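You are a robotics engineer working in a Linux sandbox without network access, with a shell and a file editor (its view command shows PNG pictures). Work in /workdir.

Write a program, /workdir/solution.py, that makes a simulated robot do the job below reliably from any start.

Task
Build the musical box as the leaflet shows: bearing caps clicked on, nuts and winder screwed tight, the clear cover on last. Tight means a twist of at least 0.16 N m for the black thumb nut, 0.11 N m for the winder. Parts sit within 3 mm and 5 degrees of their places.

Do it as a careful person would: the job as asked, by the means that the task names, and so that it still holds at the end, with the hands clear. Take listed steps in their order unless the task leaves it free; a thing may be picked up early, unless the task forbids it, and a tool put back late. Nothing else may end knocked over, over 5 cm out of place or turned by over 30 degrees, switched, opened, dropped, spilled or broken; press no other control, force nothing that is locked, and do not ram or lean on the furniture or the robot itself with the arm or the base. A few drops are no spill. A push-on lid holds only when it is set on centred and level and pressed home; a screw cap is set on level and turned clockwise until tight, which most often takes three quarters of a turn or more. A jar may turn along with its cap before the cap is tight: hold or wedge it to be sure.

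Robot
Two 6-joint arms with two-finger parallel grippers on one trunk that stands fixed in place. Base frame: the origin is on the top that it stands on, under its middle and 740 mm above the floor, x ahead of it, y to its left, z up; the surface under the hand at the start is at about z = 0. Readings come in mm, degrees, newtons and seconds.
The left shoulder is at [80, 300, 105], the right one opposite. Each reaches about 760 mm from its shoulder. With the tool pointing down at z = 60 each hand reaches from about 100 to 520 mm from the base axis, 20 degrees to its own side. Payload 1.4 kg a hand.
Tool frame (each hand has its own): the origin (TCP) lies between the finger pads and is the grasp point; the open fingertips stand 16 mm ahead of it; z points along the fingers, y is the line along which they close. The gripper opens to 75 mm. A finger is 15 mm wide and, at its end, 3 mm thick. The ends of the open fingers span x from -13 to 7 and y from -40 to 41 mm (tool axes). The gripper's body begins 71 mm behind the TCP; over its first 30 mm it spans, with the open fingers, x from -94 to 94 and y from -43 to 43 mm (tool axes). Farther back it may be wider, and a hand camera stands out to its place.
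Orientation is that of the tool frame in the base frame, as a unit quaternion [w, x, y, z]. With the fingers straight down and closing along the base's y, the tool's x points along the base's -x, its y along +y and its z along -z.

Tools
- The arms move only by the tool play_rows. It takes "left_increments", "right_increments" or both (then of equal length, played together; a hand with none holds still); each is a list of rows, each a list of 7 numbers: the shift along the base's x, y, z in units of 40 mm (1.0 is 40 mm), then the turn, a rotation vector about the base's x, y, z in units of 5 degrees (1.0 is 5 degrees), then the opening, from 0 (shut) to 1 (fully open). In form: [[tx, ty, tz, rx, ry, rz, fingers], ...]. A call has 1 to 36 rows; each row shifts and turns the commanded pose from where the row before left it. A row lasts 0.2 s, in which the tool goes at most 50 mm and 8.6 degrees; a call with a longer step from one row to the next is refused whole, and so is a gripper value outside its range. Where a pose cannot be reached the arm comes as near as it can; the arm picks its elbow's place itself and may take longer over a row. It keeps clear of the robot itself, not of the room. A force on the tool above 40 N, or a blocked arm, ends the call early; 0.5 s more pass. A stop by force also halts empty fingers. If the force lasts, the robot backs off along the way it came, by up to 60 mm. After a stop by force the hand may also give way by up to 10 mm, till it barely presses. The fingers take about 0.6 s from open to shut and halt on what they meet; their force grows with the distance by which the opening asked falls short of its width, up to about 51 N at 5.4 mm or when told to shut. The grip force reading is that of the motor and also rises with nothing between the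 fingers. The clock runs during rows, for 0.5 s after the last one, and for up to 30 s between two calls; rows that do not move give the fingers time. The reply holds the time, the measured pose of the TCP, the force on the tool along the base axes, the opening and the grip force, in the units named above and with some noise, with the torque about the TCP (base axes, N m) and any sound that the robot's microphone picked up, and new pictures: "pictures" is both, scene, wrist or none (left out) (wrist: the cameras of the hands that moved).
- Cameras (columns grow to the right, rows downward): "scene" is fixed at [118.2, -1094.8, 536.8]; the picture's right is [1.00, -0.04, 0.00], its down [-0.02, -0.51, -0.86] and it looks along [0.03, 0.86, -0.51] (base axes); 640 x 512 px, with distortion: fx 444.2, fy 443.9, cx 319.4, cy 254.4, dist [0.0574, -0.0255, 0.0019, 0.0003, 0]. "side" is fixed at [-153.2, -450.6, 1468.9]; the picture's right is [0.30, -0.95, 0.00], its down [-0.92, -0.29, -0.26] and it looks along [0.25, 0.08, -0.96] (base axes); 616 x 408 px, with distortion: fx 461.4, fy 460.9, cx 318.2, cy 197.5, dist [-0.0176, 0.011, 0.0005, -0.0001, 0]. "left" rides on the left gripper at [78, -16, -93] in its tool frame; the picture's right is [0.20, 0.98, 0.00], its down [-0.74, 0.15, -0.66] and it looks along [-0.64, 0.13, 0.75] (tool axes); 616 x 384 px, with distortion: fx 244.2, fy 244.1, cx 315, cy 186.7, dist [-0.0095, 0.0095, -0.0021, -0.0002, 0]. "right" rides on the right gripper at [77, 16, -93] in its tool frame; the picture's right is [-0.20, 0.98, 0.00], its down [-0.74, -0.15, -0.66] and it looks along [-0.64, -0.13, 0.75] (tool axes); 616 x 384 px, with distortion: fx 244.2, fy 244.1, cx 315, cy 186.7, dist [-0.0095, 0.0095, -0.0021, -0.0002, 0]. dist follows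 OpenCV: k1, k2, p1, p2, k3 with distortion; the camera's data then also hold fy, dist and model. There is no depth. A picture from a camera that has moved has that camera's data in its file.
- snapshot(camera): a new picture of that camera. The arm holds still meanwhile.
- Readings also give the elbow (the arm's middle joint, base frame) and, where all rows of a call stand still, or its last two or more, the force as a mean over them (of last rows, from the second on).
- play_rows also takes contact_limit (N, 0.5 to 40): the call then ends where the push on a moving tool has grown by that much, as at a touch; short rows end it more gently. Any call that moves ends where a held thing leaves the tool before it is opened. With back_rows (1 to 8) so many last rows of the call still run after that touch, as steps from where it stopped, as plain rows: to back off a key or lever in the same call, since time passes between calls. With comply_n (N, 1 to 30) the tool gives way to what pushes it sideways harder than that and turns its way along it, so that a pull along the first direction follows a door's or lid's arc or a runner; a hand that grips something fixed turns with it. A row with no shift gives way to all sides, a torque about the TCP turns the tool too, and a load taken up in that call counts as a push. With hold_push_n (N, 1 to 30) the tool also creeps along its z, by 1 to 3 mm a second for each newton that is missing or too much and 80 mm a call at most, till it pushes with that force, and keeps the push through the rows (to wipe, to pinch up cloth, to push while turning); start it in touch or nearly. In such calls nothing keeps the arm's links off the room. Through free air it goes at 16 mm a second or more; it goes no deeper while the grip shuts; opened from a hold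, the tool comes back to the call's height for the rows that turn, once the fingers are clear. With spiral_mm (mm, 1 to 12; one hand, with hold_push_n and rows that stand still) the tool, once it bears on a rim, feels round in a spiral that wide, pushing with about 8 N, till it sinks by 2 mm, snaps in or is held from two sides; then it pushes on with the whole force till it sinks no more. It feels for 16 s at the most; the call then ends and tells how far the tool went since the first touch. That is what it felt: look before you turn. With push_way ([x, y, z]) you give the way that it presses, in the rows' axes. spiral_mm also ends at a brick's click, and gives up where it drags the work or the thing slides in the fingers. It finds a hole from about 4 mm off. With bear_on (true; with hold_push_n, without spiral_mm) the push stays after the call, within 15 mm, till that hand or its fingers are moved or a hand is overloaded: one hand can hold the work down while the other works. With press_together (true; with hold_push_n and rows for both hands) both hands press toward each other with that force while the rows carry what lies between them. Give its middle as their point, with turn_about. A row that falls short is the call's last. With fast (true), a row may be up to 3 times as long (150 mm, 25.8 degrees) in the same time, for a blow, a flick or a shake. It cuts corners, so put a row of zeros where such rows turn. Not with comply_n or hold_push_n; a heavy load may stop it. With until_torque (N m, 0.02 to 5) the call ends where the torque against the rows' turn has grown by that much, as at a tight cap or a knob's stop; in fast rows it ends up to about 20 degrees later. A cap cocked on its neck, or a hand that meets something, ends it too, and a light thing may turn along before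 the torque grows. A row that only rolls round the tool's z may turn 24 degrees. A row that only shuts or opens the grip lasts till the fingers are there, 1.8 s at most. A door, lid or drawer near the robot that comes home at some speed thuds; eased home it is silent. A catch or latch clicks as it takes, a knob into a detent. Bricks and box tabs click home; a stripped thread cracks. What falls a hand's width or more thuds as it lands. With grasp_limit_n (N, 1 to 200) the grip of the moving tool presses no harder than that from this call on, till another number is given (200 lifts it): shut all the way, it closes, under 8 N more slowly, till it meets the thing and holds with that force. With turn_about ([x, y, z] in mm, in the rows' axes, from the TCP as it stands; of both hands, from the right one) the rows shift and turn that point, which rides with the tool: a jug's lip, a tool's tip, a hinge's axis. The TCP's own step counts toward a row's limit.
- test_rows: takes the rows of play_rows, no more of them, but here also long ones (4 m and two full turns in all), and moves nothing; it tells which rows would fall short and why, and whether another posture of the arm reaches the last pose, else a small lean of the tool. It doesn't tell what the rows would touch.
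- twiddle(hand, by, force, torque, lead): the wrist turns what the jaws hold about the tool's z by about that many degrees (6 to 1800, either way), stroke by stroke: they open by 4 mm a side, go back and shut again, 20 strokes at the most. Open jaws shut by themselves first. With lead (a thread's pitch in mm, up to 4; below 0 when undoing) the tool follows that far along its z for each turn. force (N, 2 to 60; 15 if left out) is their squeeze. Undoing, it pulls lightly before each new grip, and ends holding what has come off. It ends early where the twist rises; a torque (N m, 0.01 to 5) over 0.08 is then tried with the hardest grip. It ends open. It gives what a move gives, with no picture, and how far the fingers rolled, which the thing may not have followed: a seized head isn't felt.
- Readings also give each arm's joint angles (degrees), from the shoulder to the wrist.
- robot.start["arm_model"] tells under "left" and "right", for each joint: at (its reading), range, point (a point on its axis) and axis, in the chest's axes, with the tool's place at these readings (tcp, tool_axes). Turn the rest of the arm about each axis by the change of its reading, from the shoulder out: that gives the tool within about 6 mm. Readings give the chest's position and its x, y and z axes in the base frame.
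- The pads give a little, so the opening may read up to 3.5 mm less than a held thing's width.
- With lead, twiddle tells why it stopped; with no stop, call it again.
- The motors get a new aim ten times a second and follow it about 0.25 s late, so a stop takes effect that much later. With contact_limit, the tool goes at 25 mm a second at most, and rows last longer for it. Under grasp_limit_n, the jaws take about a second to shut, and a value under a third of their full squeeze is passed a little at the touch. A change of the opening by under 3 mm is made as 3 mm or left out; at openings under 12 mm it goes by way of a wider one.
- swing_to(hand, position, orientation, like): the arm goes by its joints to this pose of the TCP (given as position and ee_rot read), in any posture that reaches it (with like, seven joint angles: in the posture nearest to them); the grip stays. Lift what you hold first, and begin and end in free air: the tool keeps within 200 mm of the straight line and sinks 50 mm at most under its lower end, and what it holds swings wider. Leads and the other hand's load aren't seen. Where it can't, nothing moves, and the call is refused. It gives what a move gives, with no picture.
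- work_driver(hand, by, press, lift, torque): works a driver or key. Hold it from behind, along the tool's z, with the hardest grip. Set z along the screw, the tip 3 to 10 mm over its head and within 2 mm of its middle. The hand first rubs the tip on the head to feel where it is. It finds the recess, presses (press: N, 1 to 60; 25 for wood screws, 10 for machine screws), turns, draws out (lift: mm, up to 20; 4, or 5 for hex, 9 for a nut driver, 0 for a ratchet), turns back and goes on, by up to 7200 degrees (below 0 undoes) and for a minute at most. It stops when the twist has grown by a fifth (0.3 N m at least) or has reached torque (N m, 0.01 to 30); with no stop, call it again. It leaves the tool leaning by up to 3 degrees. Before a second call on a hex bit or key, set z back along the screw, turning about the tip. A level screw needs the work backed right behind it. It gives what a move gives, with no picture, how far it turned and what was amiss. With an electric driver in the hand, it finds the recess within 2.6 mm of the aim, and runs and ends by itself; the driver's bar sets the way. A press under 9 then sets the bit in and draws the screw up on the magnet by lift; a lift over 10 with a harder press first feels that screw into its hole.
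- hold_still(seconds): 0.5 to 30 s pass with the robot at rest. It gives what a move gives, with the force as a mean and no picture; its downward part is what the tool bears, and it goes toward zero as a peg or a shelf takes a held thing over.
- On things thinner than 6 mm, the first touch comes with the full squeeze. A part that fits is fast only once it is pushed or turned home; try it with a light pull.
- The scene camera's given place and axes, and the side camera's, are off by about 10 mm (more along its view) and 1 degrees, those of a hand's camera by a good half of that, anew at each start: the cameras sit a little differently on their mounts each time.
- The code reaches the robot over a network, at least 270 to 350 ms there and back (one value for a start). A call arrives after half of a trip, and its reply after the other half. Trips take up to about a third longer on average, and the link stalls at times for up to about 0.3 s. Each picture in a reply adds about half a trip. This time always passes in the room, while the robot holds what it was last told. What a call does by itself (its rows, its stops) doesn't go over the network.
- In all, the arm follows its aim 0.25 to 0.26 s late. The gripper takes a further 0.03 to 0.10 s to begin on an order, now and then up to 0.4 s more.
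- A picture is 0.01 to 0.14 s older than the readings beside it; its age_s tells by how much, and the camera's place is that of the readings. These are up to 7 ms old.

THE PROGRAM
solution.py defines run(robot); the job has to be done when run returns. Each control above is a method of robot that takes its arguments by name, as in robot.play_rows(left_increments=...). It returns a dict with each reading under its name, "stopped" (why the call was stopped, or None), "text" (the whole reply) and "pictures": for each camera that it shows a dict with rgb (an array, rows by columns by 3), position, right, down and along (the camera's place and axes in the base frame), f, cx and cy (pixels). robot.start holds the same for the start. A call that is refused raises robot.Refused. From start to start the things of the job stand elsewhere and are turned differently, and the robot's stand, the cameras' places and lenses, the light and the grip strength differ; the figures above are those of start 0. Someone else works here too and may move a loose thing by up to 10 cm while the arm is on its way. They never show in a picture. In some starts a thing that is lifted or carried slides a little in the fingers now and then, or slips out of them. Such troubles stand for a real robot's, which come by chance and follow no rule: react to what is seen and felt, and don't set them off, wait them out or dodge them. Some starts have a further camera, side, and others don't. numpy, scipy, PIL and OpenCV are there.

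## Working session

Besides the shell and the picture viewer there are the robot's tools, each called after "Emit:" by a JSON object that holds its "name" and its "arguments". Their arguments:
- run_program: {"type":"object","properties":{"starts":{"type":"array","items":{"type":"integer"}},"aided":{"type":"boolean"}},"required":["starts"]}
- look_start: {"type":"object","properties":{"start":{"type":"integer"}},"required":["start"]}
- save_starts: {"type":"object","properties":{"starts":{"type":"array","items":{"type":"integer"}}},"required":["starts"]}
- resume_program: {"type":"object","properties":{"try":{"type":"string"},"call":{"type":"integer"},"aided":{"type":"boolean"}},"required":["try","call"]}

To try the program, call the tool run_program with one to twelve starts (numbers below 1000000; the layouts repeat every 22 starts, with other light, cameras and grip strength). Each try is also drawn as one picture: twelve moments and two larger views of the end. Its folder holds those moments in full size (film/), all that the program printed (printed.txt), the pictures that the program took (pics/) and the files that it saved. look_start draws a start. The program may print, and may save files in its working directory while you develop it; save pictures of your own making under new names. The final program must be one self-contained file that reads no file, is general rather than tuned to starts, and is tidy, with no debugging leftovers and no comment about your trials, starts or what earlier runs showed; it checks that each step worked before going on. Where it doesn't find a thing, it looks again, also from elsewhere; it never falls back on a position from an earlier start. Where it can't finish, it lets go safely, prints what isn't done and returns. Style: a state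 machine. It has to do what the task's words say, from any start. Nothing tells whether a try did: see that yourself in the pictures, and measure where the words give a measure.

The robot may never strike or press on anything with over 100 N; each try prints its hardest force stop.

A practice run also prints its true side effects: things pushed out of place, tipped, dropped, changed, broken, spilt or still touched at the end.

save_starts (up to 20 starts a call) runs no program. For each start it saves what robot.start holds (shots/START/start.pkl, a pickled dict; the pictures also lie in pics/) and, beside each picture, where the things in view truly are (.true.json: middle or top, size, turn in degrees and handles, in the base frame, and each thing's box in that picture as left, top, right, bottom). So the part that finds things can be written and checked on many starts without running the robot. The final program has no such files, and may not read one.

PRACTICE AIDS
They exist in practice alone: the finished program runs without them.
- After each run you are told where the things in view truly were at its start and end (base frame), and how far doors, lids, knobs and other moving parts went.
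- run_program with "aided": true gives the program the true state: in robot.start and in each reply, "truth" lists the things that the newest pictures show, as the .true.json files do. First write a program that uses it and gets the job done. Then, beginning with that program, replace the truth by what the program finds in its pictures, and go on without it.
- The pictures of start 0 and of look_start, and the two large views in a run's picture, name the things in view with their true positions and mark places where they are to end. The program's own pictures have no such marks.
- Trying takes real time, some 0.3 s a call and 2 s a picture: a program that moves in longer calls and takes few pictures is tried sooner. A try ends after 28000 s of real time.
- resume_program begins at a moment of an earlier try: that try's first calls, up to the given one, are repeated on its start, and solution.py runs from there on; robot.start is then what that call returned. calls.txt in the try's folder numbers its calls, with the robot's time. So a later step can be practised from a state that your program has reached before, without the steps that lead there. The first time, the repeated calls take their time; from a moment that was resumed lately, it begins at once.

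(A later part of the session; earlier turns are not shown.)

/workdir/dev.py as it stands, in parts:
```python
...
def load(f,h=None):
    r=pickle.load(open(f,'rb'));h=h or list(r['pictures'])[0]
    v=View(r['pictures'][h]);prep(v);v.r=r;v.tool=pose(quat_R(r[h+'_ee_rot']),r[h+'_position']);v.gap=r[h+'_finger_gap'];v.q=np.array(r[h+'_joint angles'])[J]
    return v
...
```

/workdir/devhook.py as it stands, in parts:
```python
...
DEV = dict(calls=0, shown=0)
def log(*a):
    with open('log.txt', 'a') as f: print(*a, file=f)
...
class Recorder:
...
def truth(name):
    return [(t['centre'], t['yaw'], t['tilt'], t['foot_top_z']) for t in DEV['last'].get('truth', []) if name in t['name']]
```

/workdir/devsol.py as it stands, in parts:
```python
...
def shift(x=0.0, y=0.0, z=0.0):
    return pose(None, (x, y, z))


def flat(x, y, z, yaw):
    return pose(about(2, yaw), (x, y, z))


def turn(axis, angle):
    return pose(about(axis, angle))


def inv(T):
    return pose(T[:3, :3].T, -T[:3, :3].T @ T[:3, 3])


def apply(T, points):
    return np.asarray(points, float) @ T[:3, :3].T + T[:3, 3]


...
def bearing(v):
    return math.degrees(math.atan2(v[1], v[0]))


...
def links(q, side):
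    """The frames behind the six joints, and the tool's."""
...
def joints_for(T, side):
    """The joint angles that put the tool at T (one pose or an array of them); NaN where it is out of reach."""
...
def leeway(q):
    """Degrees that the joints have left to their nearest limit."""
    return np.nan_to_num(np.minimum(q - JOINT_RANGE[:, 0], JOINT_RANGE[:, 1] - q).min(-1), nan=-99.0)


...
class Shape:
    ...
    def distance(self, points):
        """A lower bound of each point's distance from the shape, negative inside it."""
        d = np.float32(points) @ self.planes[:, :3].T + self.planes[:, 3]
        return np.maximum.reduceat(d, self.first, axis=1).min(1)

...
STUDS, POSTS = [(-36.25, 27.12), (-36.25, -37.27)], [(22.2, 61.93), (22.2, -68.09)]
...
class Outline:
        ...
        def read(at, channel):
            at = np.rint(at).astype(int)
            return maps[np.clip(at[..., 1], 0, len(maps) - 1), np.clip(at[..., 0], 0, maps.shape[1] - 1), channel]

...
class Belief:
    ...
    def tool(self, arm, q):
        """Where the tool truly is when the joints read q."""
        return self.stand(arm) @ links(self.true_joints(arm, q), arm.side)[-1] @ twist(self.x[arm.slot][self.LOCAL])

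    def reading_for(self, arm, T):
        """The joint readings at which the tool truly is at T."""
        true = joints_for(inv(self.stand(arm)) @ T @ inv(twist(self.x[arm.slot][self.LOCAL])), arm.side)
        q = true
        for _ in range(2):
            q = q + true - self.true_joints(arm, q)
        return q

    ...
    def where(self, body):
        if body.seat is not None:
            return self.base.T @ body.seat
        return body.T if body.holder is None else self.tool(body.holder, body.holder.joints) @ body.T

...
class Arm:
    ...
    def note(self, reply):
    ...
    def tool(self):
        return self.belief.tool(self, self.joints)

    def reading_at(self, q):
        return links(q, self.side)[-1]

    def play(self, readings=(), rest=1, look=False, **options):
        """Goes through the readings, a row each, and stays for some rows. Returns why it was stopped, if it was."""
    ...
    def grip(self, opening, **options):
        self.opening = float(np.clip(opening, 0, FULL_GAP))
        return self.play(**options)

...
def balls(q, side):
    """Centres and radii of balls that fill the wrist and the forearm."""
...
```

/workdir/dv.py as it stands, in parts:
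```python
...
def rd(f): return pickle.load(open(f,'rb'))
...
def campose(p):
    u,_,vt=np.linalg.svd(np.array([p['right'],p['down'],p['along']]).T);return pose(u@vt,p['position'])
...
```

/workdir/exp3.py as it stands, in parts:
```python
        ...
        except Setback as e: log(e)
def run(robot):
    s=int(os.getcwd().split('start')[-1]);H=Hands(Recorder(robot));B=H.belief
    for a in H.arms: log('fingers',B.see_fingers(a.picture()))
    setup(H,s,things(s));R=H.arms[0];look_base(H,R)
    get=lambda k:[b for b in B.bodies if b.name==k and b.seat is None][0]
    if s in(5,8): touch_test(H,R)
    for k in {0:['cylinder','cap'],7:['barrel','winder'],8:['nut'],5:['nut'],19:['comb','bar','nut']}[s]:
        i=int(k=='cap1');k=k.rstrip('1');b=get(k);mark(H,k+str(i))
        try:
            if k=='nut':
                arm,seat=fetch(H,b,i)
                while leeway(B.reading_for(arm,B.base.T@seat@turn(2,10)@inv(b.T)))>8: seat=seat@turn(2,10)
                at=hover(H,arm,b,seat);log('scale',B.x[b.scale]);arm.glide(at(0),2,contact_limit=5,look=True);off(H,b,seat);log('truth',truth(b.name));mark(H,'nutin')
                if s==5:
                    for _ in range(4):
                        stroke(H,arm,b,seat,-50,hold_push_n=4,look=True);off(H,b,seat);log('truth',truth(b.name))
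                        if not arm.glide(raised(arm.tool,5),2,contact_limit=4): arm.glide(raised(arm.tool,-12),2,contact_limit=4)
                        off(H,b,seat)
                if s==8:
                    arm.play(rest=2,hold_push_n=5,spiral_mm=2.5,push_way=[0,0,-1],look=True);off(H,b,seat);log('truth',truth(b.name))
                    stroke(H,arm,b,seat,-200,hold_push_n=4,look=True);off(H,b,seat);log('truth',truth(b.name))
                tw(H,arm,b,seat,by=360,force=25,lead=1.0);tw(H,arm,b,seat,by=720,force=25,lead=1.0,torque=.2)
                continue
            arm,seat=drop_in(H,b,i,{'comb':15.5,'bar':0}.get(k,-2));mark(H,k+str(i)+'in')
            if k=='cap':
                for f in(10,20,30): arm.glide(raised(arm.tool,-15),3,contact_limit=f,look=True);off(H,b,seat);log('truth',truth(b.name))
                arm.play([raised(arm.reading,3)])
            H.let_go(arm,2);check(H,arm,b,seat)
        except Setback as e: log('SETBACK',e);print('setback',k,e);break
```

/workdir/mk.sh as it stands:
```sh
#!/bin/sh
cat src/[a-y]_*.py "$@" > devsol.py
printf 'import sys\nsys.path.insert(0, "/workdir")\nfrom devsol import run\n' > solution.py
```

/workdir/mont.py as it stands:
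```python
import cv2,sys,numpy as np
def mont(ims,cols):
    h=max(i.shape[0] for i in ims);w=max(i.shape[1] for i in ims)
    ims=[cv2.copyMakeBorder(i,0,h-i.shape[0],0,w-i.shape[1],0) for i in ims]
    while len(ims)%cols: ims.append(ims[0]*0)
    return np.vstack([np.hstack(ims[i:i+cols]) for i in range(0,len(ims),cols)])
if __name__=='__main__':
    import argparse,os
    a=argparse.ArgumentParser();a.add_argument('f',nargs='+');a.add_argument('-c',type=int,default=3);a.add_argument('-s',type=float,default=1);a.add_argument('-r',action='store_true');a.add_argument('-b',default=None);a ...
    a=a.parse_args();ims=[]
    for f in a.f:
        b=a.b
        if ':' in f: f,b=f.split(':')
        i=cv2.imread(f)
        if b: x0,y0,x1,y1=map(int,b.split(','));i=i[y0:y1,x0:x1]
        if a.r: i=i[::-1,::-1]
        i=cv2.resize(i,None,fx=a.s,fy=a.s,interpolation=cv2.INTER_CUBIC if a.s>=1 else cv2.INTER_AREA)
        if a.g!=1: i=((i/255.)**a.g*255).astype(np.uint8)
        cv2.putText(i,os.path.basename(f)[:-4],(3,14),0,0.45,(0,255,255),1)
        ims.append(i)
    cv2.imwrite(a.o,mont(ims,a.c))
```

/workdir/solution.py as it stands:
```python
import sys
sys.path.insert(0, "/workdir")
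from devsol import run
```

View /workdir/v/m.png

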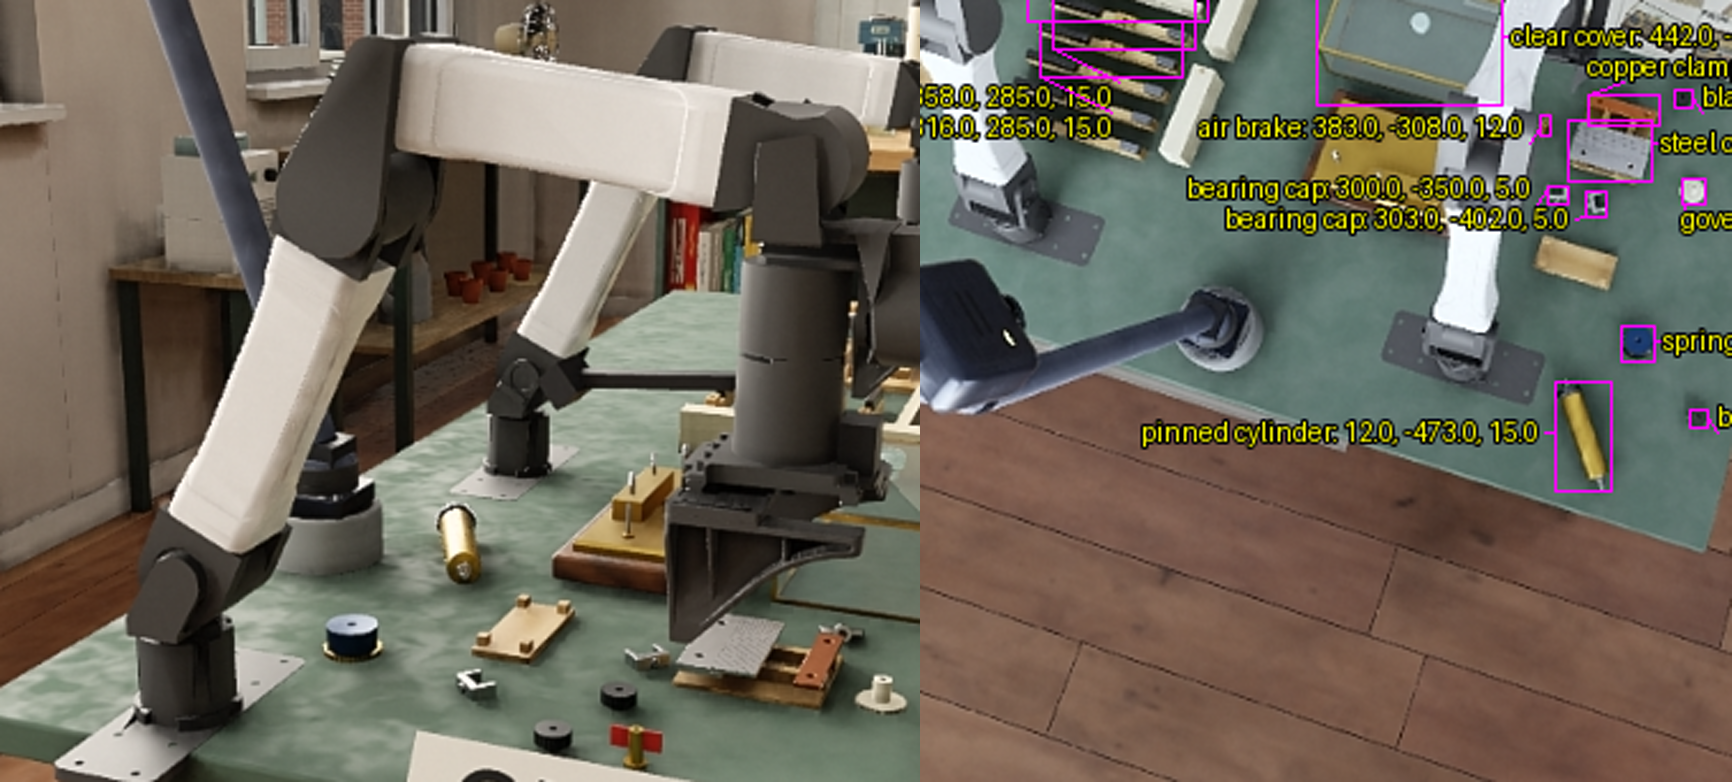

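```bash
cd /workdir; cat > t15.py <<'E'
exec(open('dv.py').read())
c=rd('shots/3/start.pkl')['pictures']['scene'];C=campose(c)
def onplane(u,v,ax,val):
    d=C[:3,:3]@np.array([(u/2.3+100-c['cx'])/c['f'],(v/2.3+60-c['cy'])/c['f'],1]);return C[:3,3]+d*(val-C[ax,3])/d[ax]
for uv in((165,0),(148,0),(182,0),(258,280),(322,440),(355,440),(375,490),(383,520),(383,550)): print(uv,onplane(*uv,1,0))
for uv in((137,670),(237,670),(135,520),(290,530)): print(uv,onplane(*uv,1,-300))
for uv in((55,765),(303,660)): print(onplane(*uv,2,3))
D=rd('v/scan.pkl')
def seg(P,a,b):
    a,b=np.array(a,float),np.array(b,float);t=np.clip((P-a)@(b-a)/((b-a)@(b-a)),0,1);return np.linalg.norm(P-a-t[:,None]*(b-a),axis=1)
def feats(T,s):
    q=joints_for(T,1);f=links(q,1);c,r=balls(q,1)
    P=[np.vstack([apply(T@shift(y=20*k),FINGER_SHAPES[k].probes) for k in(1,-1)]),apply(T,PALM.probes),apply(T,CAMERA.probes)]+[c[i:i+1] for i in range(6)]
    S=[((60,-300,0),(60,-300,75)),(f[1][:3,3],f[2][:3,3])] if s==0 else [((0,0,0),(0,0,90)),((-5,0,130),(-130,0,560))]
    return np.array([[seg(p,*sg).min() for p in P] for sg in S])
names=['finger','palm','cam','b0','wrist','m1','m2','b4','bend']
for s in(0,5):
    ok=np.array([feats(a,s) for ss,a,b,_ in D if ss==s and not np.isnan(joints_for(a,1)).any()]);bad=np.array([feats(b,s) for ss,a,b,_ in D if ss==s and b is not None and not np.isnan(joints_for(b,1)).any()])
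    lo=ok.min(0);print(s,names,'\nleast accepted\n',lo.round(),'\n5%\n',np.percentile(ok,4,axis=0).round())
    ex=(bad-lo).reshape(len(bad),-1);k=ex.argmin(1)
    for j in np.unique(k): print(j//9,names[j%9],(k==j).sum(),np.percentile(bad.reshape(len(bad),-1)[k==j,j],[0,25,50,75,90,100]).round())
E
python3 t15.py
```

```text
(165, 0) [-116.55    0.    449.54]
(148, 0) [-132.37    0.    449.59]
(182, 0) [-100.88    0.    449.5 ]
(258, 280) [-43.05   0.   230.33]
(322, 440) [ 10.85   0.   100.72]
(355, 440) [ 41.21   0.   103.74]
(375, 490) [58.3   0.   62.95]
(383, 520) [64.98  0.   37.88]
(383, 550) [64.37  0.   11.71]
(137, 670) [  28.68 -300.     21.37]
(237, 670) [ 105.15 -300.     33.57]
(135, 520) [  35.   -300.    126.36]
(290, 530) [ 147.81 -300.    133.4 ]
[  38.61 -402.56    3.  ]
[ 101.92 -207.98    3.  ]
0 ['finger', 'palm', 'cam', 'b0', 'wrist', 'm1', 'm2', 'b4', 'bend'] 
least accepted
 [[ 52.  35.  20.  96. 108.  81. 146. 141. 173.]
 [ 45.  20.   6.  77.  80.  41. 126. 107. 128.]] 
5%
 [[ 64.  48.  57. 127. 145. 118. 184. 173. 203.]
 [ 47.  28.  17.  99. 114.  70. 159. 135. 157.]]
0 finger 4 [45. 53. 57. 60. 60. 60.]
0 palm 4 [29. 31. 38. 49. 57. 63.]
0 cam 7 [16. 34. 51. 53. 58. 61.]
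0 bend 2 [146. 149. 152. 155. 157. 158.]
1 finger 79 [ 39.  43.  45.  53.  70. 140.]
1 palm 13 [16. 21. 25. 38. 68. 71.]
1 cam 33 [  6.  24.  31.  77.  97. 114.]
1 b0 2 [77. 77. 78. 78. 78. 78.]
1 bend 19 [146. 159. 222. 242. 248. 252.]
5 ['finger', 'palm', 'cam', 'b0', 'wrist', 'm1', 'm2', 'b4', 'bend'] 
least accepted
 [[ 32.  11.   3.  85.  68.  87.  71.  87. 115.]
 [ 21.   2.   0.  72.  59.  48.  47.  66.  74.]] 
5%
 [[ 34.  24.  23. 104. 120. 107. 120. 140. 169.]
 [ 28.   8.   3.  78.  86.  75.  62.  92.  99.]]
0 finger 79 [ 25.  29.  36.  45.  64. 277.]
0 palm 5 [ 5. 18. 19. 21. 24. 25.]
0 cam 8 [  3.  14.  19.  21.  52. 125.]
0 b0 5 [ 97.  98.  99. 101. 102. 103.]
0 wrist 1 [61. 61. 61. 61. 61. 61.]
0 m1 3 [ 72.  77.  83. 215. 294. 346.]
0 m2 3 [ 61.  91. 121. 124. 127. 128.]
0 bend 2 [159. 166. 172. 178. 182. 185.]
1 finger 5 [14. 16. 17. 17. 22. 25.]
1 palm 5 [ 4.  4. 11. 12. 15. 16.]
1 cam 15 [ 1.  3.  4.  7.  8. 10.]
1 b0 6 [66. 69. 70. 73. 73. 73.]
1 wrist 1 [52. 52. 52. 52. 52. 52.]
1 m1 3 [41. 46. 50. 56. 60. 63.]
1 m2 9 [ 38.  52.  54.  57. 144. 149.]
```

```bash
cd /workdir; cat >> t15.py <<'E'
print()
def fa(T):
    q=joints_for(T,1);f=links(q,1);c,r=balls(q,1);P=[apply(T,PALM.probes),apply(T,CAMERA.probes),c[:1],c[2:3],c[3:4]]
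    return np.array([seg(p,f[3][:3,3],f[3][:3,3]-f[2][:3,2]*200).min() for p in P])
for ss,a,b,_ in D:
    if b is None or np.isnan(joints_for(b,1)).any(): continue
    f0,f5=feats(b,0),feats(b,5)
    if (f0[0,:3]>[66,55,55]).all() and (f0[1,:6]>[55,35,30,95,100,65]).all() and (f5[:,:3]>[[45,30,25],[35,20,20]]).all() and f5[1,3:].min()>80 and f5[0,3:].min()>105: print(ss,joints_for(b,1).round(),fa(b).round(),f0[1,:3].round())
A=np.array([fa(T) for _,_,_,Ts in D for T in Ts[::2] if not np.isnan(joints_for(T,1)).any()]);print(A.min(0),np.percentile(A,1,axis=0))
Q=np.array([joints_for(T,1) for _,_,_,Ts in D for T in Ts]);print(np.nanmin(Q,0),np.nanmax(Q,0))
E
python3 t15.py | tail -62
```

```text
0 cam 8 [  3.  14.  19.  21.  52. 125.]
0 b0 5 [ 97.  98.  99. 101. 102. 103.]
0 wrist 1 [61. 61. 61. 61. 61. 61.]
0 m1 3 [ 72.  77.  83. 215. 294. 346.]
0 m2 3 [ 61.  91. 121. 124. 127. 128.]
0 bend 2 [159. 166. 172. 178. 182. 185.]
1 finger 5 [14. 16. 17. 17. 22. 25.]
1 palm 5 [ 4.  4. 11. 12. 15. 16.]
1 cam 15 [ 1.  3.  4.  7.  8. 10.]
1 b0 6 [66. 69. 70. 73. 73. 73.]
1 wrist 1 [52. 52. 52. 52. 52. 52.]
1 m1 3 [41. 46. 50. 56. 60. 63.]
1 m2 9 [ 38.  52.  54.  57. 144. 149.]

0 [-108.  -39.  155.   29.   85.   -7.] [146. 130. 125.  92.  92.] [142. 110.  49.]
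0 [-95.   4. 149.  67.  38.  43.] [113.  89. 113.  90.  92.] [90. 58. 77.]
0 [-104.  -42.  140.   49.   83.  -11.] [145. 131. 125.  92.  92.] [134. 121.  31.]
0 [ 82.  -6. 146.  59. 112. -47.] [140. 117. 123.  92.  92.] [76. 56. 78.]
0 [ 69. -11. 155.  56.  35.  60.] [109.  84. 112.  92.  92.] [99. 60. 85.]
0 [-48. -27. 143.  45.  91.   2.] [148. 130. 125.  92.  92.] [136. 118.  31.]
0 [-80. -39. 154.  31.  76. -19.] [141. 131. 124.  92.  92.] [135. 104.  43.]
0 [-144.  -10.  147.   57.   76.   43.] [144. 123. 124.  92.  92.] [70. 47. 64.]
0 [-33. -43. 158.  26.  88.  -3.] [147. 130. 125.  92.  92.] [142. 108.  51.]
0 [ 53.   7. 146.  67.  38.  42.] [113.  89. 113.  89.  92.] [98. 70. 86.]
0 [ -38.  -35.  144.   73.   87. -113.] [147. 132. 125.  87.  92.] [ 55.  35. 109.]
0 [-92. -18. 146.  53.  91. -48.] [148. 130. 125.  92.  92.] [85. 61. 72.]
0 [-106.  -29.  148.   58.   72.  -80.] [139. 139. 123.  92.  92.] [76. 57. 78.]
0 [-13. -26. 147.  37.  81. -21.] [144. 131. 125.  92.  92.] [137. 112.  44.]
0 [ -6.  -9. 136.  58.  90.  -4.] [148. 130. 125.  92.  92.] [126. 116.  33.]
0 [  91.  -42.  146.   71.  119. -100.] [133. 109. 121.  88.  92.] [ 62.  42. 138.]
0 [-74. -31. 150.  33.  84. -12.] [145. 131. 125.  92.  92.] [146. 118.  52.]
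0 [ 100.  -42.  148.   65.  111. -113.] [140. 116. 123.  90.  92.] [ 66.  44. 141.]
0 [-39.  16. 138.  79. 127. -23.] [127. 106. 119.  83.  92.] [70. 51. 56.]
0 [-65. -19. 147.  53.  93. -65.] [148. 129. 125.  92.  92.] [89. 67. 89.]
0 [ 71.   8. 145.  68.  39.  42.] [114.  90. 113.  89.  92.] [99. 71. 86.]
0 [-118.   12.  129.   70.   78.   19.] [143. 126. 124.  88.  92.] [104.  94.  42.]
0 [-15.  -1. 154.  64. 144. -48.] [110.  86. 112.  91.  92.] [87. 48. 70.]
0 [104. -33. 141.  72.  88. -93.] [148. 131. 125.  87.  92.] [69. 50. 98.]
0 [ 80.  -6. 141.  61. 102. -34.] [144. 125. 124.  91.  92.] [74. 56. 58.]
0 [ 57. -15. 155.  58. 119. -57.] [134. 110. 121.  92.  92.] [72. 38. 68.]
0 [-108.  -29.  153.   18.  101.   14.] [143. 131. 124.  92.  92.] [172. 139.  81.]
0 [ 96. -31. 140.  67.  95.  56.] [146. 133. 125.  90.  92.] [63. 44. 66.]
0 [-62. -27. 148.  56.  85. -61.] [146. 133. 125.  92.  92.] [70. 48. 70.]
0 [-52.  20. 134.  83. 122. -19.] [131. 108. 120.  80.  92.] [72. 53. 50.]
0 [ 110.  -33.  157.   45.  113. -106.] [138. 114. 123.  92.  92.] [ 99.  63. 129.]
0 [-125.  -20.  141.   46.   90.    2.] [148. 130. 125.  92.  92.] [142. 126.  37.]
0 [ 109.  -38.  141.   76.   93. -114.] [147. 129. 125.  85.  92.] [ 58.  39. 122.]
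5 [  78.  -31.  149.   61.   92. -103.] [148. 129. 125.  91.  92.] [ 72.  48. 113.]
5 [ 63.  10. 126.  42.  55.  92.] [128. 103. 119.  92.  92.] [232. 200. 222.]
5 [ 75.  -3. 133.  32.  55. -60.] [127. 141. 119.  92.  92.] [211. 177. 178.]
5 [ 99. -36. 148.  67. 103. -83.] [145. 122. 124.  90.  92.] [60. 38. 93.]
5 [ 68.  27. 103.  70.  67.  49.] [139. 116. 122.  88.  92.] [213. 186. 172.]
5 [ 78.  -9. 130.  55.  54. -82.] [126. 145. 119.  92.  92.] [166. 145. 166.]
5 [ 73.  25. 104.  73.  71.  37.] [142. 120. 123.  87.  92.] [193. 172. 137.]
5 [115.  -0. 148.  64. 140. -45.] [115.  91. 114.  91.  92.] [94. 65. 83.]
5 [ 80.  -5. 152.  62. 142. -48.] [114.  89. 113.  91.  92.] [90. 55. 76.]
5 [ 81. -26. 152.  14.  72. -20.] [139. 131. 124.  92.  92.] [187. 151.  99.]
5 [ 84.  13. 113.  54.  90. -45.] [148. 130. 125.  92.  92.] [223. 196. 170.]
5 [ 43. -37. 145.  41.  79. -12.] [143. 130. 124.  92.  92.] [138. 117.  38.]
5 [  75.    6.  117.   64.   55. -102.] [127. 144. 119.  91.  92.] [209. 184. 217.]
[100.86  75.9  107.8   77.76  92.2 ] [102.19  77.19 108.48  78.8   92.2 ]
[-143.16  -57.35   43.17   12.11   28.   -116.  ] [132.76  59.11 171.29  85.98 152.   115.98]
```

```bash
cd /workdir; cat > t16.py <<'E'
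exec(open('dv.py').read())
from scipy.optimize import differential_evolution
D=rd('v/scan.pkl')
S=[(a,0) for _,a,b,_ in D]+[(b,1) for _,a,b,_ in D if b is not None]
S=[(T,y) for T,y in S if not np.isnan(joints_for(T,1)).any()];Y=np.array([y for T,y in S])
F=[links(joints_for(T,1),1) for T,y in S];TI=np.array([inv(T) for T,y in S]);F1=np.array([f[1] for f in F]);F0=np.array([f[0] for f in F])
BC=np.array([balls(joints_for(T,1),1)[0] for T,y in S]);BR=balls(PARKED,1)[1]
def boxd(P,b): 
    d=np.maximum(np.array(b[::2])-P,P-np.array(b[1::2]));return np.linalg.norm(np.maximum(d,0),axis=-1)+np.minimum(d.max(-1),0)
def model(p,detail=False):
    ox,ru,rs,sx,rc,rf,rt,cx,cy0,cy1,cz0,cz1,py,px,br,bm,lean=p
    loc=np.array([(ox,0,z,1) for z in np.arange(50,260,20)]);W=np.concatenate([np.einsum('kij,nj->kni',F1,loc),np.einsum('kij,nj->kni',F1,[(sx,0,10,1)]),
      np.broadcast_to(np.array([(60,-300,z,1) for z in(10,30,50,70)]+[(0,0,z,1) for z in(10,35,60,85)]+[(5-lean*(z-100),0,z,1) for z in range(100,450,18)],float),(len(S),28,4))],1)
    r=np.r_[[ru]*len(loc),rs,[rc]*4,[rf]*4,[rt]*20]
    P=np.einsum('kij,knj->kni',TI,W)[...,:3]
    fing=np.minimum(*[FINGER_SHAPES[s].distance(P.reshape(-1,3)-(0,20*s,0)).reshape(len(S),-1) for s in(1,-1)]) if 1 else 99
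    d=np.stack([fing,boxd(P,(-94,-60,-45,45,-100,-47)),boxd(P,(-60,px,-py,py,-100,-61)),boxd(P,(17,cx,cy0,cy1,cz0,cz1))],-1)-r[:,None]
    b=np.linalg.norm(W[:,len(loc):,None,:3]-BC[:,None,:7],axis=-1)-r[len(loc):,None]-BR[:7]-np.array([br,br,bm,bm,br,br,br])
    return np.minimum(d.min((1,2)),b.min((1,2)))
def loss(p):
    m=model(p);return np.mean(np.log1p(np.abs(np.where(Y,np.maximum(m+1,0),np.minimum(m-1,0)))/4))
bounds=[(-20,25),(20,55),(25,70),(-20,30),(25,55),(15,55),(12,40),(70,110),(-45,5),(20,45),(-140,-100),(-100,-70),(35,65),(5,25),(-20,10),(-20,15),(.2,.45)]
r=differential_evolution(loss,bounds,maxiter=60,popsize=6,seed=0,polish=False)
print(dict(zip('ox,ru,rs,sx,rc,rf,rt,cx,cy0,cy1,cz0,cz1,py,px,br,bm,lean'.split(','),r.x.round(2))),r.fun);m=model(r.x)
print('bad',np.percentile(m[Y==1],[0,10,50,75,90,95,100]),'ok',np.percentile(m[Y==0],[0,5,10,25,50,90]))
E
time python3 t16.py
```

```text
{'ox': np.float64(0.35), 'ru': np.float64(29.22), 'rs': np.float64(36.21), 'sx': np.float64(13.46), 'rc': np.float64(53.62), 'rf': np.float64(30.18), 'rt': np.float64(15.19), 'cx': np.float64(93.97), 'cy0': np.float64(4.69), 'cy1': np.float64(30.27), 'cz0': np.float64(-133.2), 'cz1': np.float64(-86.93), 'py': np.float64(49.61), 'px': np.float64(6.6), 'br': np.float64(-4.3), 'bm': np.float64(-5.75), 'lean': np.float64(0.39)} 0.27188175385199564
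bad [-64.64 -12.22  -2.9    1.97  10.6   16.13  41.16] ok [-44.08  -7.06  -3.53   0.47   4.57  23.41]
real	4m33.615s
user	8m7.804s
sys	0m42.827s
```

```bash
cd /workdir; ls runs/008_start10 | head -50 | tr '\n' ' '; python3 - <<'E'
import pickle,glob,cv2,numpy as np
fs=sorted(glob.glob('/workdir/runs/008_start10/right_survey*.pkl'))
ims=[pickle.load(open(f,'rb'))['pictures']['right']['rgb'][:,:,::-1] for f in fs]
print(len(ims))
cv2.imwrite('/workdir/v/m.png',np.vstack([np.hstack(ims[i:i+3]) for i in(0,3,6)]))
E
```

```text
calls.txt film film.png left_base05.pkl left_base06.pkl left_base07.pkl left_base08.pkl left_base09.pkl left_base10.pkl left_base11.pkl left_base12.pkl left_base13.pkl left_base14.pkl left_base15.pkl left_gap01.pkl left_gap02.pkl left_gap03.pkl left_gap04.pkl log.pkl pics printed.txt right_base14.pkl right_base15.pkl right_base16.pkl right_base17.pkl right_base18.pkl right_base19.pkl right_base20.pkl right_base21.pkl right_base22.pkl right_base23.pkl right_base24.pkl right_gap01.pkl right_gap02.pkl right_gap03.pkl right_gap04.pkl right_survey05.pkl right_survey06.pkl right_survey07.pkl right_survey08.pkl right_survey09.pkl right_survey10.pkl right_survey11.pkl right_survey12.pkl right_survey13.pkl solution.py 9
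```

View /workdir/v/m.png

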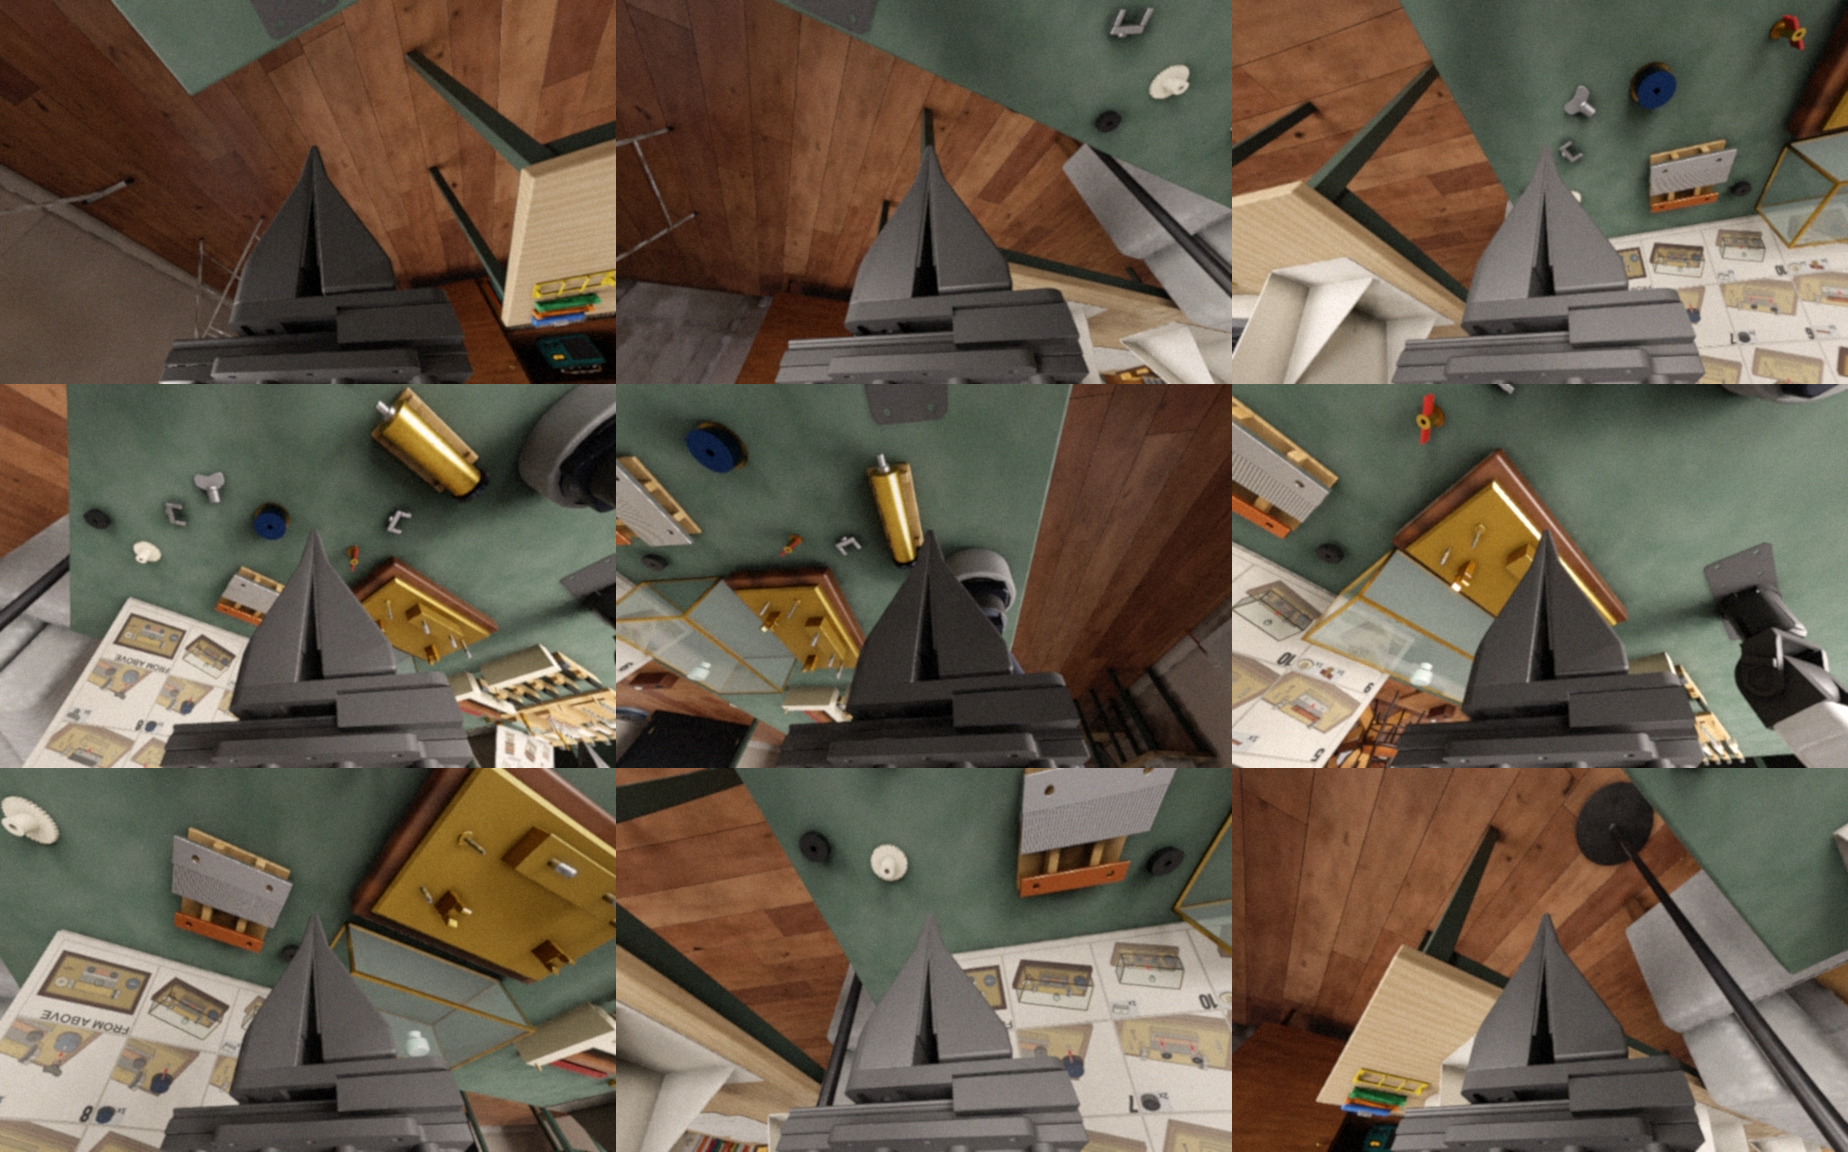

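```bash
cd /workdir; python3 - <<'E'
import json,glob,numpy as np
BY={0:-160,5:-160,7:-160,8:-160,19:-160,2:40,11:40,20:40,10:90,21:90,14:-60}
for s in range(22):
    th={}
    for ss in(s,s+22):
        for f in glob.glob(f'shots/{ss}/pics/*.true.json'):
            for t in json.load(open(f))['things']: th[t['name'],round(t['centre'][0]/15),round(t['centre'][1]/15)]=t
    by=BY.get(s,140);bx=225 if s in(13,21) else 275
    f=lambda n:[(int(t['centre'][0]),int(t['centre'][1]-by),int(t['yaw'])) for t in th.values() if t['name']==n]
    P=np.array([t['centre'][:2] for t in th.values() if t['name'] in('pinned cylinder','spring barrel','governor wheel','air brake','bearing cap','black thumb nut','winder')])
    print(s,bx,by,'blk',f('key block'),'cov',f('clear cover'),'crest',f('comb rest')[:1],'x',P[:,0].min(),P[:,0].max(),'y',P[:,1].min(),P[:,1].max(),'r',np.hypot(P[:,0]-60,P[:,1]+300).min().round(),np.hypot(P[:,0]-60,P[:,1]+300).max().round())
E
```

```text
0 275 -160 blk [] cov [(442, 37, -89)] crest [] x 12.0 477.0 y -601.0 -308.0 r 180.0 451.0
1 275 140 blk [(412, 298, -90), (255, 298, -90)] cov [(448, 0, -90)] crest [(313, -258, -95)] x 25.0 452.0 y -250.0 -30.0 r 89.0 472.0
2 275 40 blk [(412, 298, -90), (255, 298, -90)] cov [(441, 9, -88)] crest [(318, -219, -87)] x 119.0 446.0 y -391.0 -125.0 r 91.0 391.0
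3 275 140 blk [(412, 298, -90), (255, 298, -90)] cov [(441, 16, -91)] crest [(395, -240, -90)] x 113.0 481.0 y -265.0 28.0 r 138.0 472.0
4 275 140 blk [(412, 298, -90), (255, 298, -90)] cov [(440, -3, -92)] crest [(395, -240, -90)] x 62.0 488.0 y -314.0 -17.0 r 175.0 508.0
5 275 -160 blk [] cov [(448, 0, -90)] crest [] x 141.0 452.0 y -620.0 -392.0 r 123.0 445.0
6 275 140 blk [(412, 298, -90), (255, 298, -90)] cov [(441, 15, -92)] crest [(328, -269, -95)] x 84.0 429.0 y -295.0 40.0 r 147.0 429.0
7 275 -160 blk [] cov [(439, -41, -90)] crest [] x 91.0 453.0 y -629.0 -247.0 r 113.0 426.0
8 275 -160 blk [] cov [(440, 23, -91)] crest [] x 108.0 482.0 y -613.0 -304.0 r 181.0 458.0
9 275 140 blk [(412, 298, -90), (255, 298, -90)] cov [(448, 0, -90)] crest [(384, -249, -87)] x 7.0 472.0 y -272.0 26.0 r 134.0 431.0
10 275 90 blk [(412, 298, -90), (255, 298, -90)] cov [(437, 2, -89)] crest [(395, -240, -90)] x 88.0 438.0 y -370.0 -67.0 r 190.0 444.0
11 275 40 blk [(412, 298, -90), (255, 298, -90)] cov [(444, 11, -90)] crest [(395, -240, -90)] x 88.0 465.0 y -365.0 -99.0 r 154.0 444.0
12 275 140 blk [(412, 298, -90), (255, 298, -90)] cov [(442, 15, -91)] crest [(440, -223, -77)] x 96.0 416.0 y -311.0 -33.0 r 101.0 373.0
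13 225 140 blk [(362, 298, -90), (205, 298, -90)] cov [(398, 0, -90)] crest [(345, -240, -90)] x 89.0 438.0 y -277.0 62.0 r 102.0 450.0
14 275 -60 blk [(412, 298, -90)] cov [(437, -29, -90)] crest [(394, -258, -97)] x 91.0 485.0 y -508.0 -215.0 r 122.0 429.0
15 275 140 blk [(412, 298, -90), (255, 298, -90)] cov [(443, -13, -89)] crest [(393, -242, -93)] x 31.0 475.0 y -303.0 -62.0 r 129.0 435.0
16 275 140 blk [(412, 298, -90), (255, 298, -90)] cov [(448, 0, -90)] crest [(402, -263, -91)] x 50.0 432.0 y -285.0 -13.0 r 144.0 470.0
17 275 140 blk [(412, 298, -90), (255, 298, -90)] cov [(443, 7, -89)] crest [(342, -291, -119)] x 140.0 484.0 y -313.0 -27.0 r 124.0 497.0
18 275 140 blk [(412, 298, -90), (255, 298, -90)] cov [(443, 23, -92)] crest [(423, -257, -67)] x 104.0 420.0 y -261.0 11.0 r 187.0 469.0
19 275 -160 blk [] cov [(441, -25, -88)] crest [] x 131.0 447.0 y -617.0 -234.0 r 108.0 441.0
20 275 40 blk [(412, 298, -90), (255, 298, -90)] cov [(448, 0, -90)] crest [(333, -217, -85)] x 62.0 451.0 y -375.0 -107.0 r 147.0 416.0
21 225 90 blk [(362, 298, -90), (205, 298, -90)] cov [(386, -7, -92)] crest [(386, -271, -118)] x 22.0 349.0 y -351.0 -100.0 r 138.0 289.0
```

```bash
cd /workdir; python3 - <<'E'
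s=open('exp3.py').read()
s=s[:s.index('def run(')]
s+='''def resume(robot,path):
    H,n=pickle.load(open(path,'rb'));H.robot=Recorder(robot);DEV['calls']=n
    for a in H.arms: a.robot=H.robot;a.note(robot.start)
    return H
def run(robot):
    H=resume(robot,'/workdir/runs/011_start19/mark_nutin.pkl');B=H.belief;arm=H.arms[0];b=arm.load
    C=B.base.T@shift(*STUDS[0],0);hold=inv(b.T);z=B.where(b)[2,3];yaw0=bearing(B.where(b)[:,0])
    at=lambda yaw,z:flat(*C[:2,3],z,yaw)@hold
    ok=[y for y in range(-200,200,2) if leeway(B.reading_for(arm,at(yaw0+y,z)))>6];log('range',ok[0],ok[-1]);hi=yaw0+min(max(ok),100);lo=hi-200;yaw=yaw0
    def go(y0,y1,z0,z1,step,**k):
        n=math.ceil(abs(y1-y0)/step);return arm.play([arm.reading_at(B.reading_for(arm,at(y0+(y1-y0)*(i+1)/n,z0+(z1-z0)*(i+1)/n))) for i in range(n)],**k)
    for it in range(16):
        stop=go(yaw,lo,z,z-(yaw-lo)/360*.85,7.5,until_torque=.08,look=it%3==0);now=yaw-(yaw-bearing((arm.tool@b.T)[:,0])+20)%360+20;z-=(yaw-now)/360*.85;yaw=now;log('yaw',yaw,'z',z,(arm.tool@b.T)[:3,3]-C[:3,3],truth('nut')[:1])
        if stop: break
        arm.grip(34);go(yaw,hi,z,z,22,fast=True);yaw=hi;log('back',(arm.tool@b.T)[:3,3]-C[:3,3]);arm.grip(0)
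    arm.grip(34);go(yaw,hi-30,z,z,22,fast=True);yaw=hi-30;arm.grip(0);arm.play(look=True);log(truth('nut')[:1])
    for i in range(30):
        R0=arm.reading;arm.play([R0@turn(2,2.0)],rest=3,look=i%3==2);log('step',i,bearing((arm.tool@b.T)[:,0]),arm.reply['right_torque'][2],truth('nut')[:1])
        if abs(arm.reply['right_torque'][2])>1.5: break
'''
open('exp5.py','w').write(s)
E
./mk.sh devhook.py exp5.py; tail -8 runs/011_start19/calls.txt | cut -c1-150
```

```text
38 93.7 s play_rows
39 94.9 s play_rows
40 96.2 s play_rows
41 98.3 s play_rows
42 117.9 s twiddle
43 119.0 s play_rows
44 169.9 s twiddle
45 170.9 s play_rows
```

Emit:
{"name": "resume_program", "arguments": {"try": "011_start19", "call": 41, "aided": true}}

```text
start 19: the program crashed; ended at 108 s after 5 calls; force stops 0; side effects: mb nut0 is still touched; picture: runs/013_start19/film.png
truly, at the start (base frame, mm): pinned cylinder middle [367.0, -617.0, 15.0], turned -12.0 degrees; steel comb middle [374.0, -382.0, 17.0], turned -91.0 degrees; copper clamp bar middle [435.0, -383.0, 16.0], turned -91.0 degrees; spring barrel middle [233.0, -527.0, 11.0], turned 177.0 degrees; governor wheel middle [131.0, -382.0, 9.0], turned -153.0 degrees; air brake middle [447.0, -476.0, 12.0], turned -67.0 degrees; clear cover middle [441.0, -185.0, 50.0], turned -88.0 degrees; bearing cap middle [392.0, -479.0, 5.0], turned 153.0 degrees; bearing cap middle [288.0, -521.0, 5.0], turned 178.0 degrees; black thumb nut middle [167.0, -589.0, 7.0], turned 115.0 degrees; black thumb nut middle [165.0, -234.0, 7.0], turned 7.0 degrees; winder middle [289.0, -357.0, 6.0], turned 38.0 degrees; front strip middle [403.0, 310.0, 12.0], turned -90.0 degrees; fall board middle [447.0, 310.0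, 15.0], turned -90.0 degrees; black piano key middle [358.0, 285.0, 15.0], turned -180.0 degrees; black piano key middle [316.0, 285.0, 15.0], turned -180.0 degrees
truly, at the end (base frame, mm): pinned cylinder middle [367.0, -617.0, 15.0], turned -12.0 degrees; steel comb middle [253.0, -165.0, 56.0], turned -90.0 degrees; copper clamp bar middle [239.0, -165.0, 61.0], turned 90.0 degrees; spring barrel middle [233.0, -527.0, 11.0], turned 177.0 degrees; governor wheel middle [131.0, -382.0, 9.0], turned -153.0 degrees; air brake middle [447.0, -476.0, 12.0], turned -67.0 degrees; clear cover middle [441.0, -185.0, 50.0], turned -88.0 degrees; bearing cap middle [392.0, -479.0, 5.0], turned 153.0 degrees; bearing cap middle [288.0, -521.0, 5.0], turned 178.0 degrees; black thumb nut middle [238.0, -133.0, 74.0], turned 149.0 degrees; black thumb nut middle [165.0, -234.0, 7.0], turned 7.0 degrees; winder middle [289.0, -357.0, 6.0], turned 38.0 degrees; musical box base middle [275.0, -160.0, 37.0], turned -90.0 degrees; black piano key middle [232.0, 285.0, 15.0], turned -180.0 degrees; black piano key middle [190.0, 285.0, 15.0], turned -180.0 degrees; black piano key middle [316.0, 285.0, 15.0], turned -180.0 degrees
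Traceback (most recent call last):
  File "/workdir/devsol.py", line 1279, in run
    stop=go(yaw,lo,z,z-(yaw-lo)/360*.85,7.5,until_torque=.08,look=it%3==0);now=yaw-(yaw-bearing((arm.tool@b.T)[:,0])+20)%360+20;z-=(yaw-now)/360*.85;yaw=now;log('yaw',yaw,'z',z,(arm.tool@b.T)[:3,3]-C[:3,3],truth('nut')[:1])
  File "/workdir/devsol.py", line 1277, in go
    n=math.ceil(abs(y1-y0)/step);return arm.play([arm.reading_at(B.reading_for(arm,at(y0+(y1-y0)*(i+1)/n,z0+(z1-z0)*(i+1)/n))) for i in range(n)],**k)
                                        ~~~~~~~~^^^^^^^^^^^^^^^^^^^^^^^^^^^^^^^^^^^^^^^^^^^^^^^^^^^^^^^^^^^^^^^^^^^^^^^^^^^^^^^^^^^^^^^^^^^^^^^^^^^^^^
  File "/workdir/devsol.py", line 812, in play
    self.note(self.robot.play_rows(**{self.name + "_increments": rows[:count]}, **options))
              ~~~~~~~~~~~~~~~~~~~~^^^^^^^^^^^^^^^^^^^^^^^^^^^^^^^^^^^^^^^^^^^^^^^^^^^^^^^^
  File "/workdir/devsol.py", line 1169, in call
    r = getattr(s.r, name)(**k); DEV['calls'] += 1
Refused: row 1 steps farther than a row can; nothing moved
```

```bash
cd /workdir; cut -c1-330 runs/013_start19/log.txt
```

```text
range -200 198
#42 t102 r  n15 [   0.4    1.8    1.4   -2.4   -1.9 -100. ] {'until_torque': 0.08, 'pictures': 'wrist'} -> p [241.6, -137.3, 86.1] F [-0.4, -1.0, 0.1] M [0.09, 0.17, 0.03] gap 22.1 55.5  
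yaw 60.60144253536723 z 68.38193653980096 [-0.58 -0.65 68.72] [([238.0, -133.0, 74.0], 150.0, 0, [68.0, 81.0])]
#43 t104 r  n1 [0. 0. 0. 0. 0. 0.]  -> p [241.0, -136.7, 86.0] F [-0.7, -0.5, 0.2] M [0.01, 0.02, -0.01] gap 34.1 0.1  
#44 t106 r  n11 [ -0.5  -1.8  -2.3   5.3   4.5 199.4] {'fast': True} -> p [239.5, -136.4, 83.5] F [0.5, 0.9, -0.4] M [-0.02, 0.03, 0.02] gap 34.1 0.0  right hand out of reach, approached as far as the arm can: row 6 (row 6: joint 6 at its end (1 is at the shoulder); short by 1.0 mm and 12.0 degrees)
back [-1.03  1.72 67.89]
#45 t107 r  n1 [0. 0. 0. 0. 0. 0.]  -> p [238.9, -137.9, 83.4] F [-0.6, -0.8, 0.4] M [-0.07, 0.12, 0.04] gap 20.6 54.7  
```

```bash
cd /workdir; python3 - <<'E'
s=open('exp5.py').read()
a=s.index('    ok=[y for');b=s.index('    def go(')
s=s[:a]+'''    hi=lo=yaw=yaw0
    while leeway(B.reading_for(arm,at(hi+2,z)))>8: hi+=2
    while leeway(B.reading_for(arm,at(lo-2,z)))>8: lo-=2
    log('range',lo,hi)
'''+s[b:]
open('exp5.py','w').write(s)
E
./mk.sh devhook.py exp5.py
```

```text
(no output)
```

Emit:
{"name": "resume_program", "arguments": {"try": "011_start19", "call": 41, "aided": true}}

```text
start 19: the program ran to its end; ended at 307 s after 71 calls; force stops 0; side effects: mb nut0 is still touched; picture: runs/014_start19/film.png
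truly, at the start (base frame, mm): pinned cylinder middle [367.0, -617.0, 15.0], turned -12.0 degrees; steel comb middle [374.0, -382.0, 17.0], turned -91.0 degrees; copper clamp bar middle [435.0, -383.0, 16.0], turned -91.0 degrees; spring barrel middle [233.0, -527.0, 11.0], turned 177.0 degrees; governor wheel middle [131.0, -382.0, 9.0], turned -153.0 degrees; air brake middle [447.0, -476.0, 12.0], turned -67.0 degrees; clear cover middle [441.0, -185.0, 50.0], turned -88.0 degrees; bearing cap middle [392.0, -479.0, 5.0], turned 153.0 degrees; bearing cap middle [288.0, -521.0, 5.0], turned 178.0 degrees; black thumb nut middle [167.0, -589.0, 7.0], turned 115.0 degrees; black thumb nut middle [165.0, -234.0, 7.0], turned 7.0 degrees; winder middle [289.0, -357.0, 6.0], turned 38.0 degrees; front strip middle [403.0, 310.0, 12.0], turned -90.0 degrees; fall board middle [447.0, 310.0, 15.0], turned -90.0 degrees; black piano key middle [358.0, 285.0, 15.0], turned -180.0 degrees; black piano key middle [316.0, 285.0, 15.0], turned -180.0 degrees
truly, at the end (base frame, mm): pinned cylinder middle [367.0, -617.0, 15.0], turned -12.0 degrees; steel comb middle [253.0, -165.0, 56.0], turned -90.0 degrees; copper clamp bar middle [239.0, -164.0, 61.0], turned 90.0 degrees; spring barrel middle [233.0, -527.0, 11.0], turned 177.0 degrees; governor wheel middle [131.0, -382.0, 9.0], turned -153.0 degrees; air brake middle [447.0, -476.0, 12.0], turned -67.0 degrees; clear cover middle [441.0, -185.0, 50.0], turned -88.0 degrees; bearing cap middle [392.0, -479.0, 5.0], turned 153.0 degrees; bearing cap middle [288.0, -521.0, 5.0], turned 178.0 degrees; black thumb nut middle [238.0, -133.0, 69.0], turned -129.0 degrees; black thumb nut middle [165.0, -234.0, 7.0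], turned 7.0 degrees; winder middle [289.0, -357.0, 6.0], turned 38.0 degrees; musical box base middle [274.0, -160.0, 37.0], turned -90.0 degrees; black piano key middle [232.0, 285.0, 15.0], turned -180.0 degrees; black piano key middle [190.0, 285.0, 15.0], turned -180.0 degrees; black piano key middle [274.0, 285.0, 15.0], turned -180.0 degrees
```

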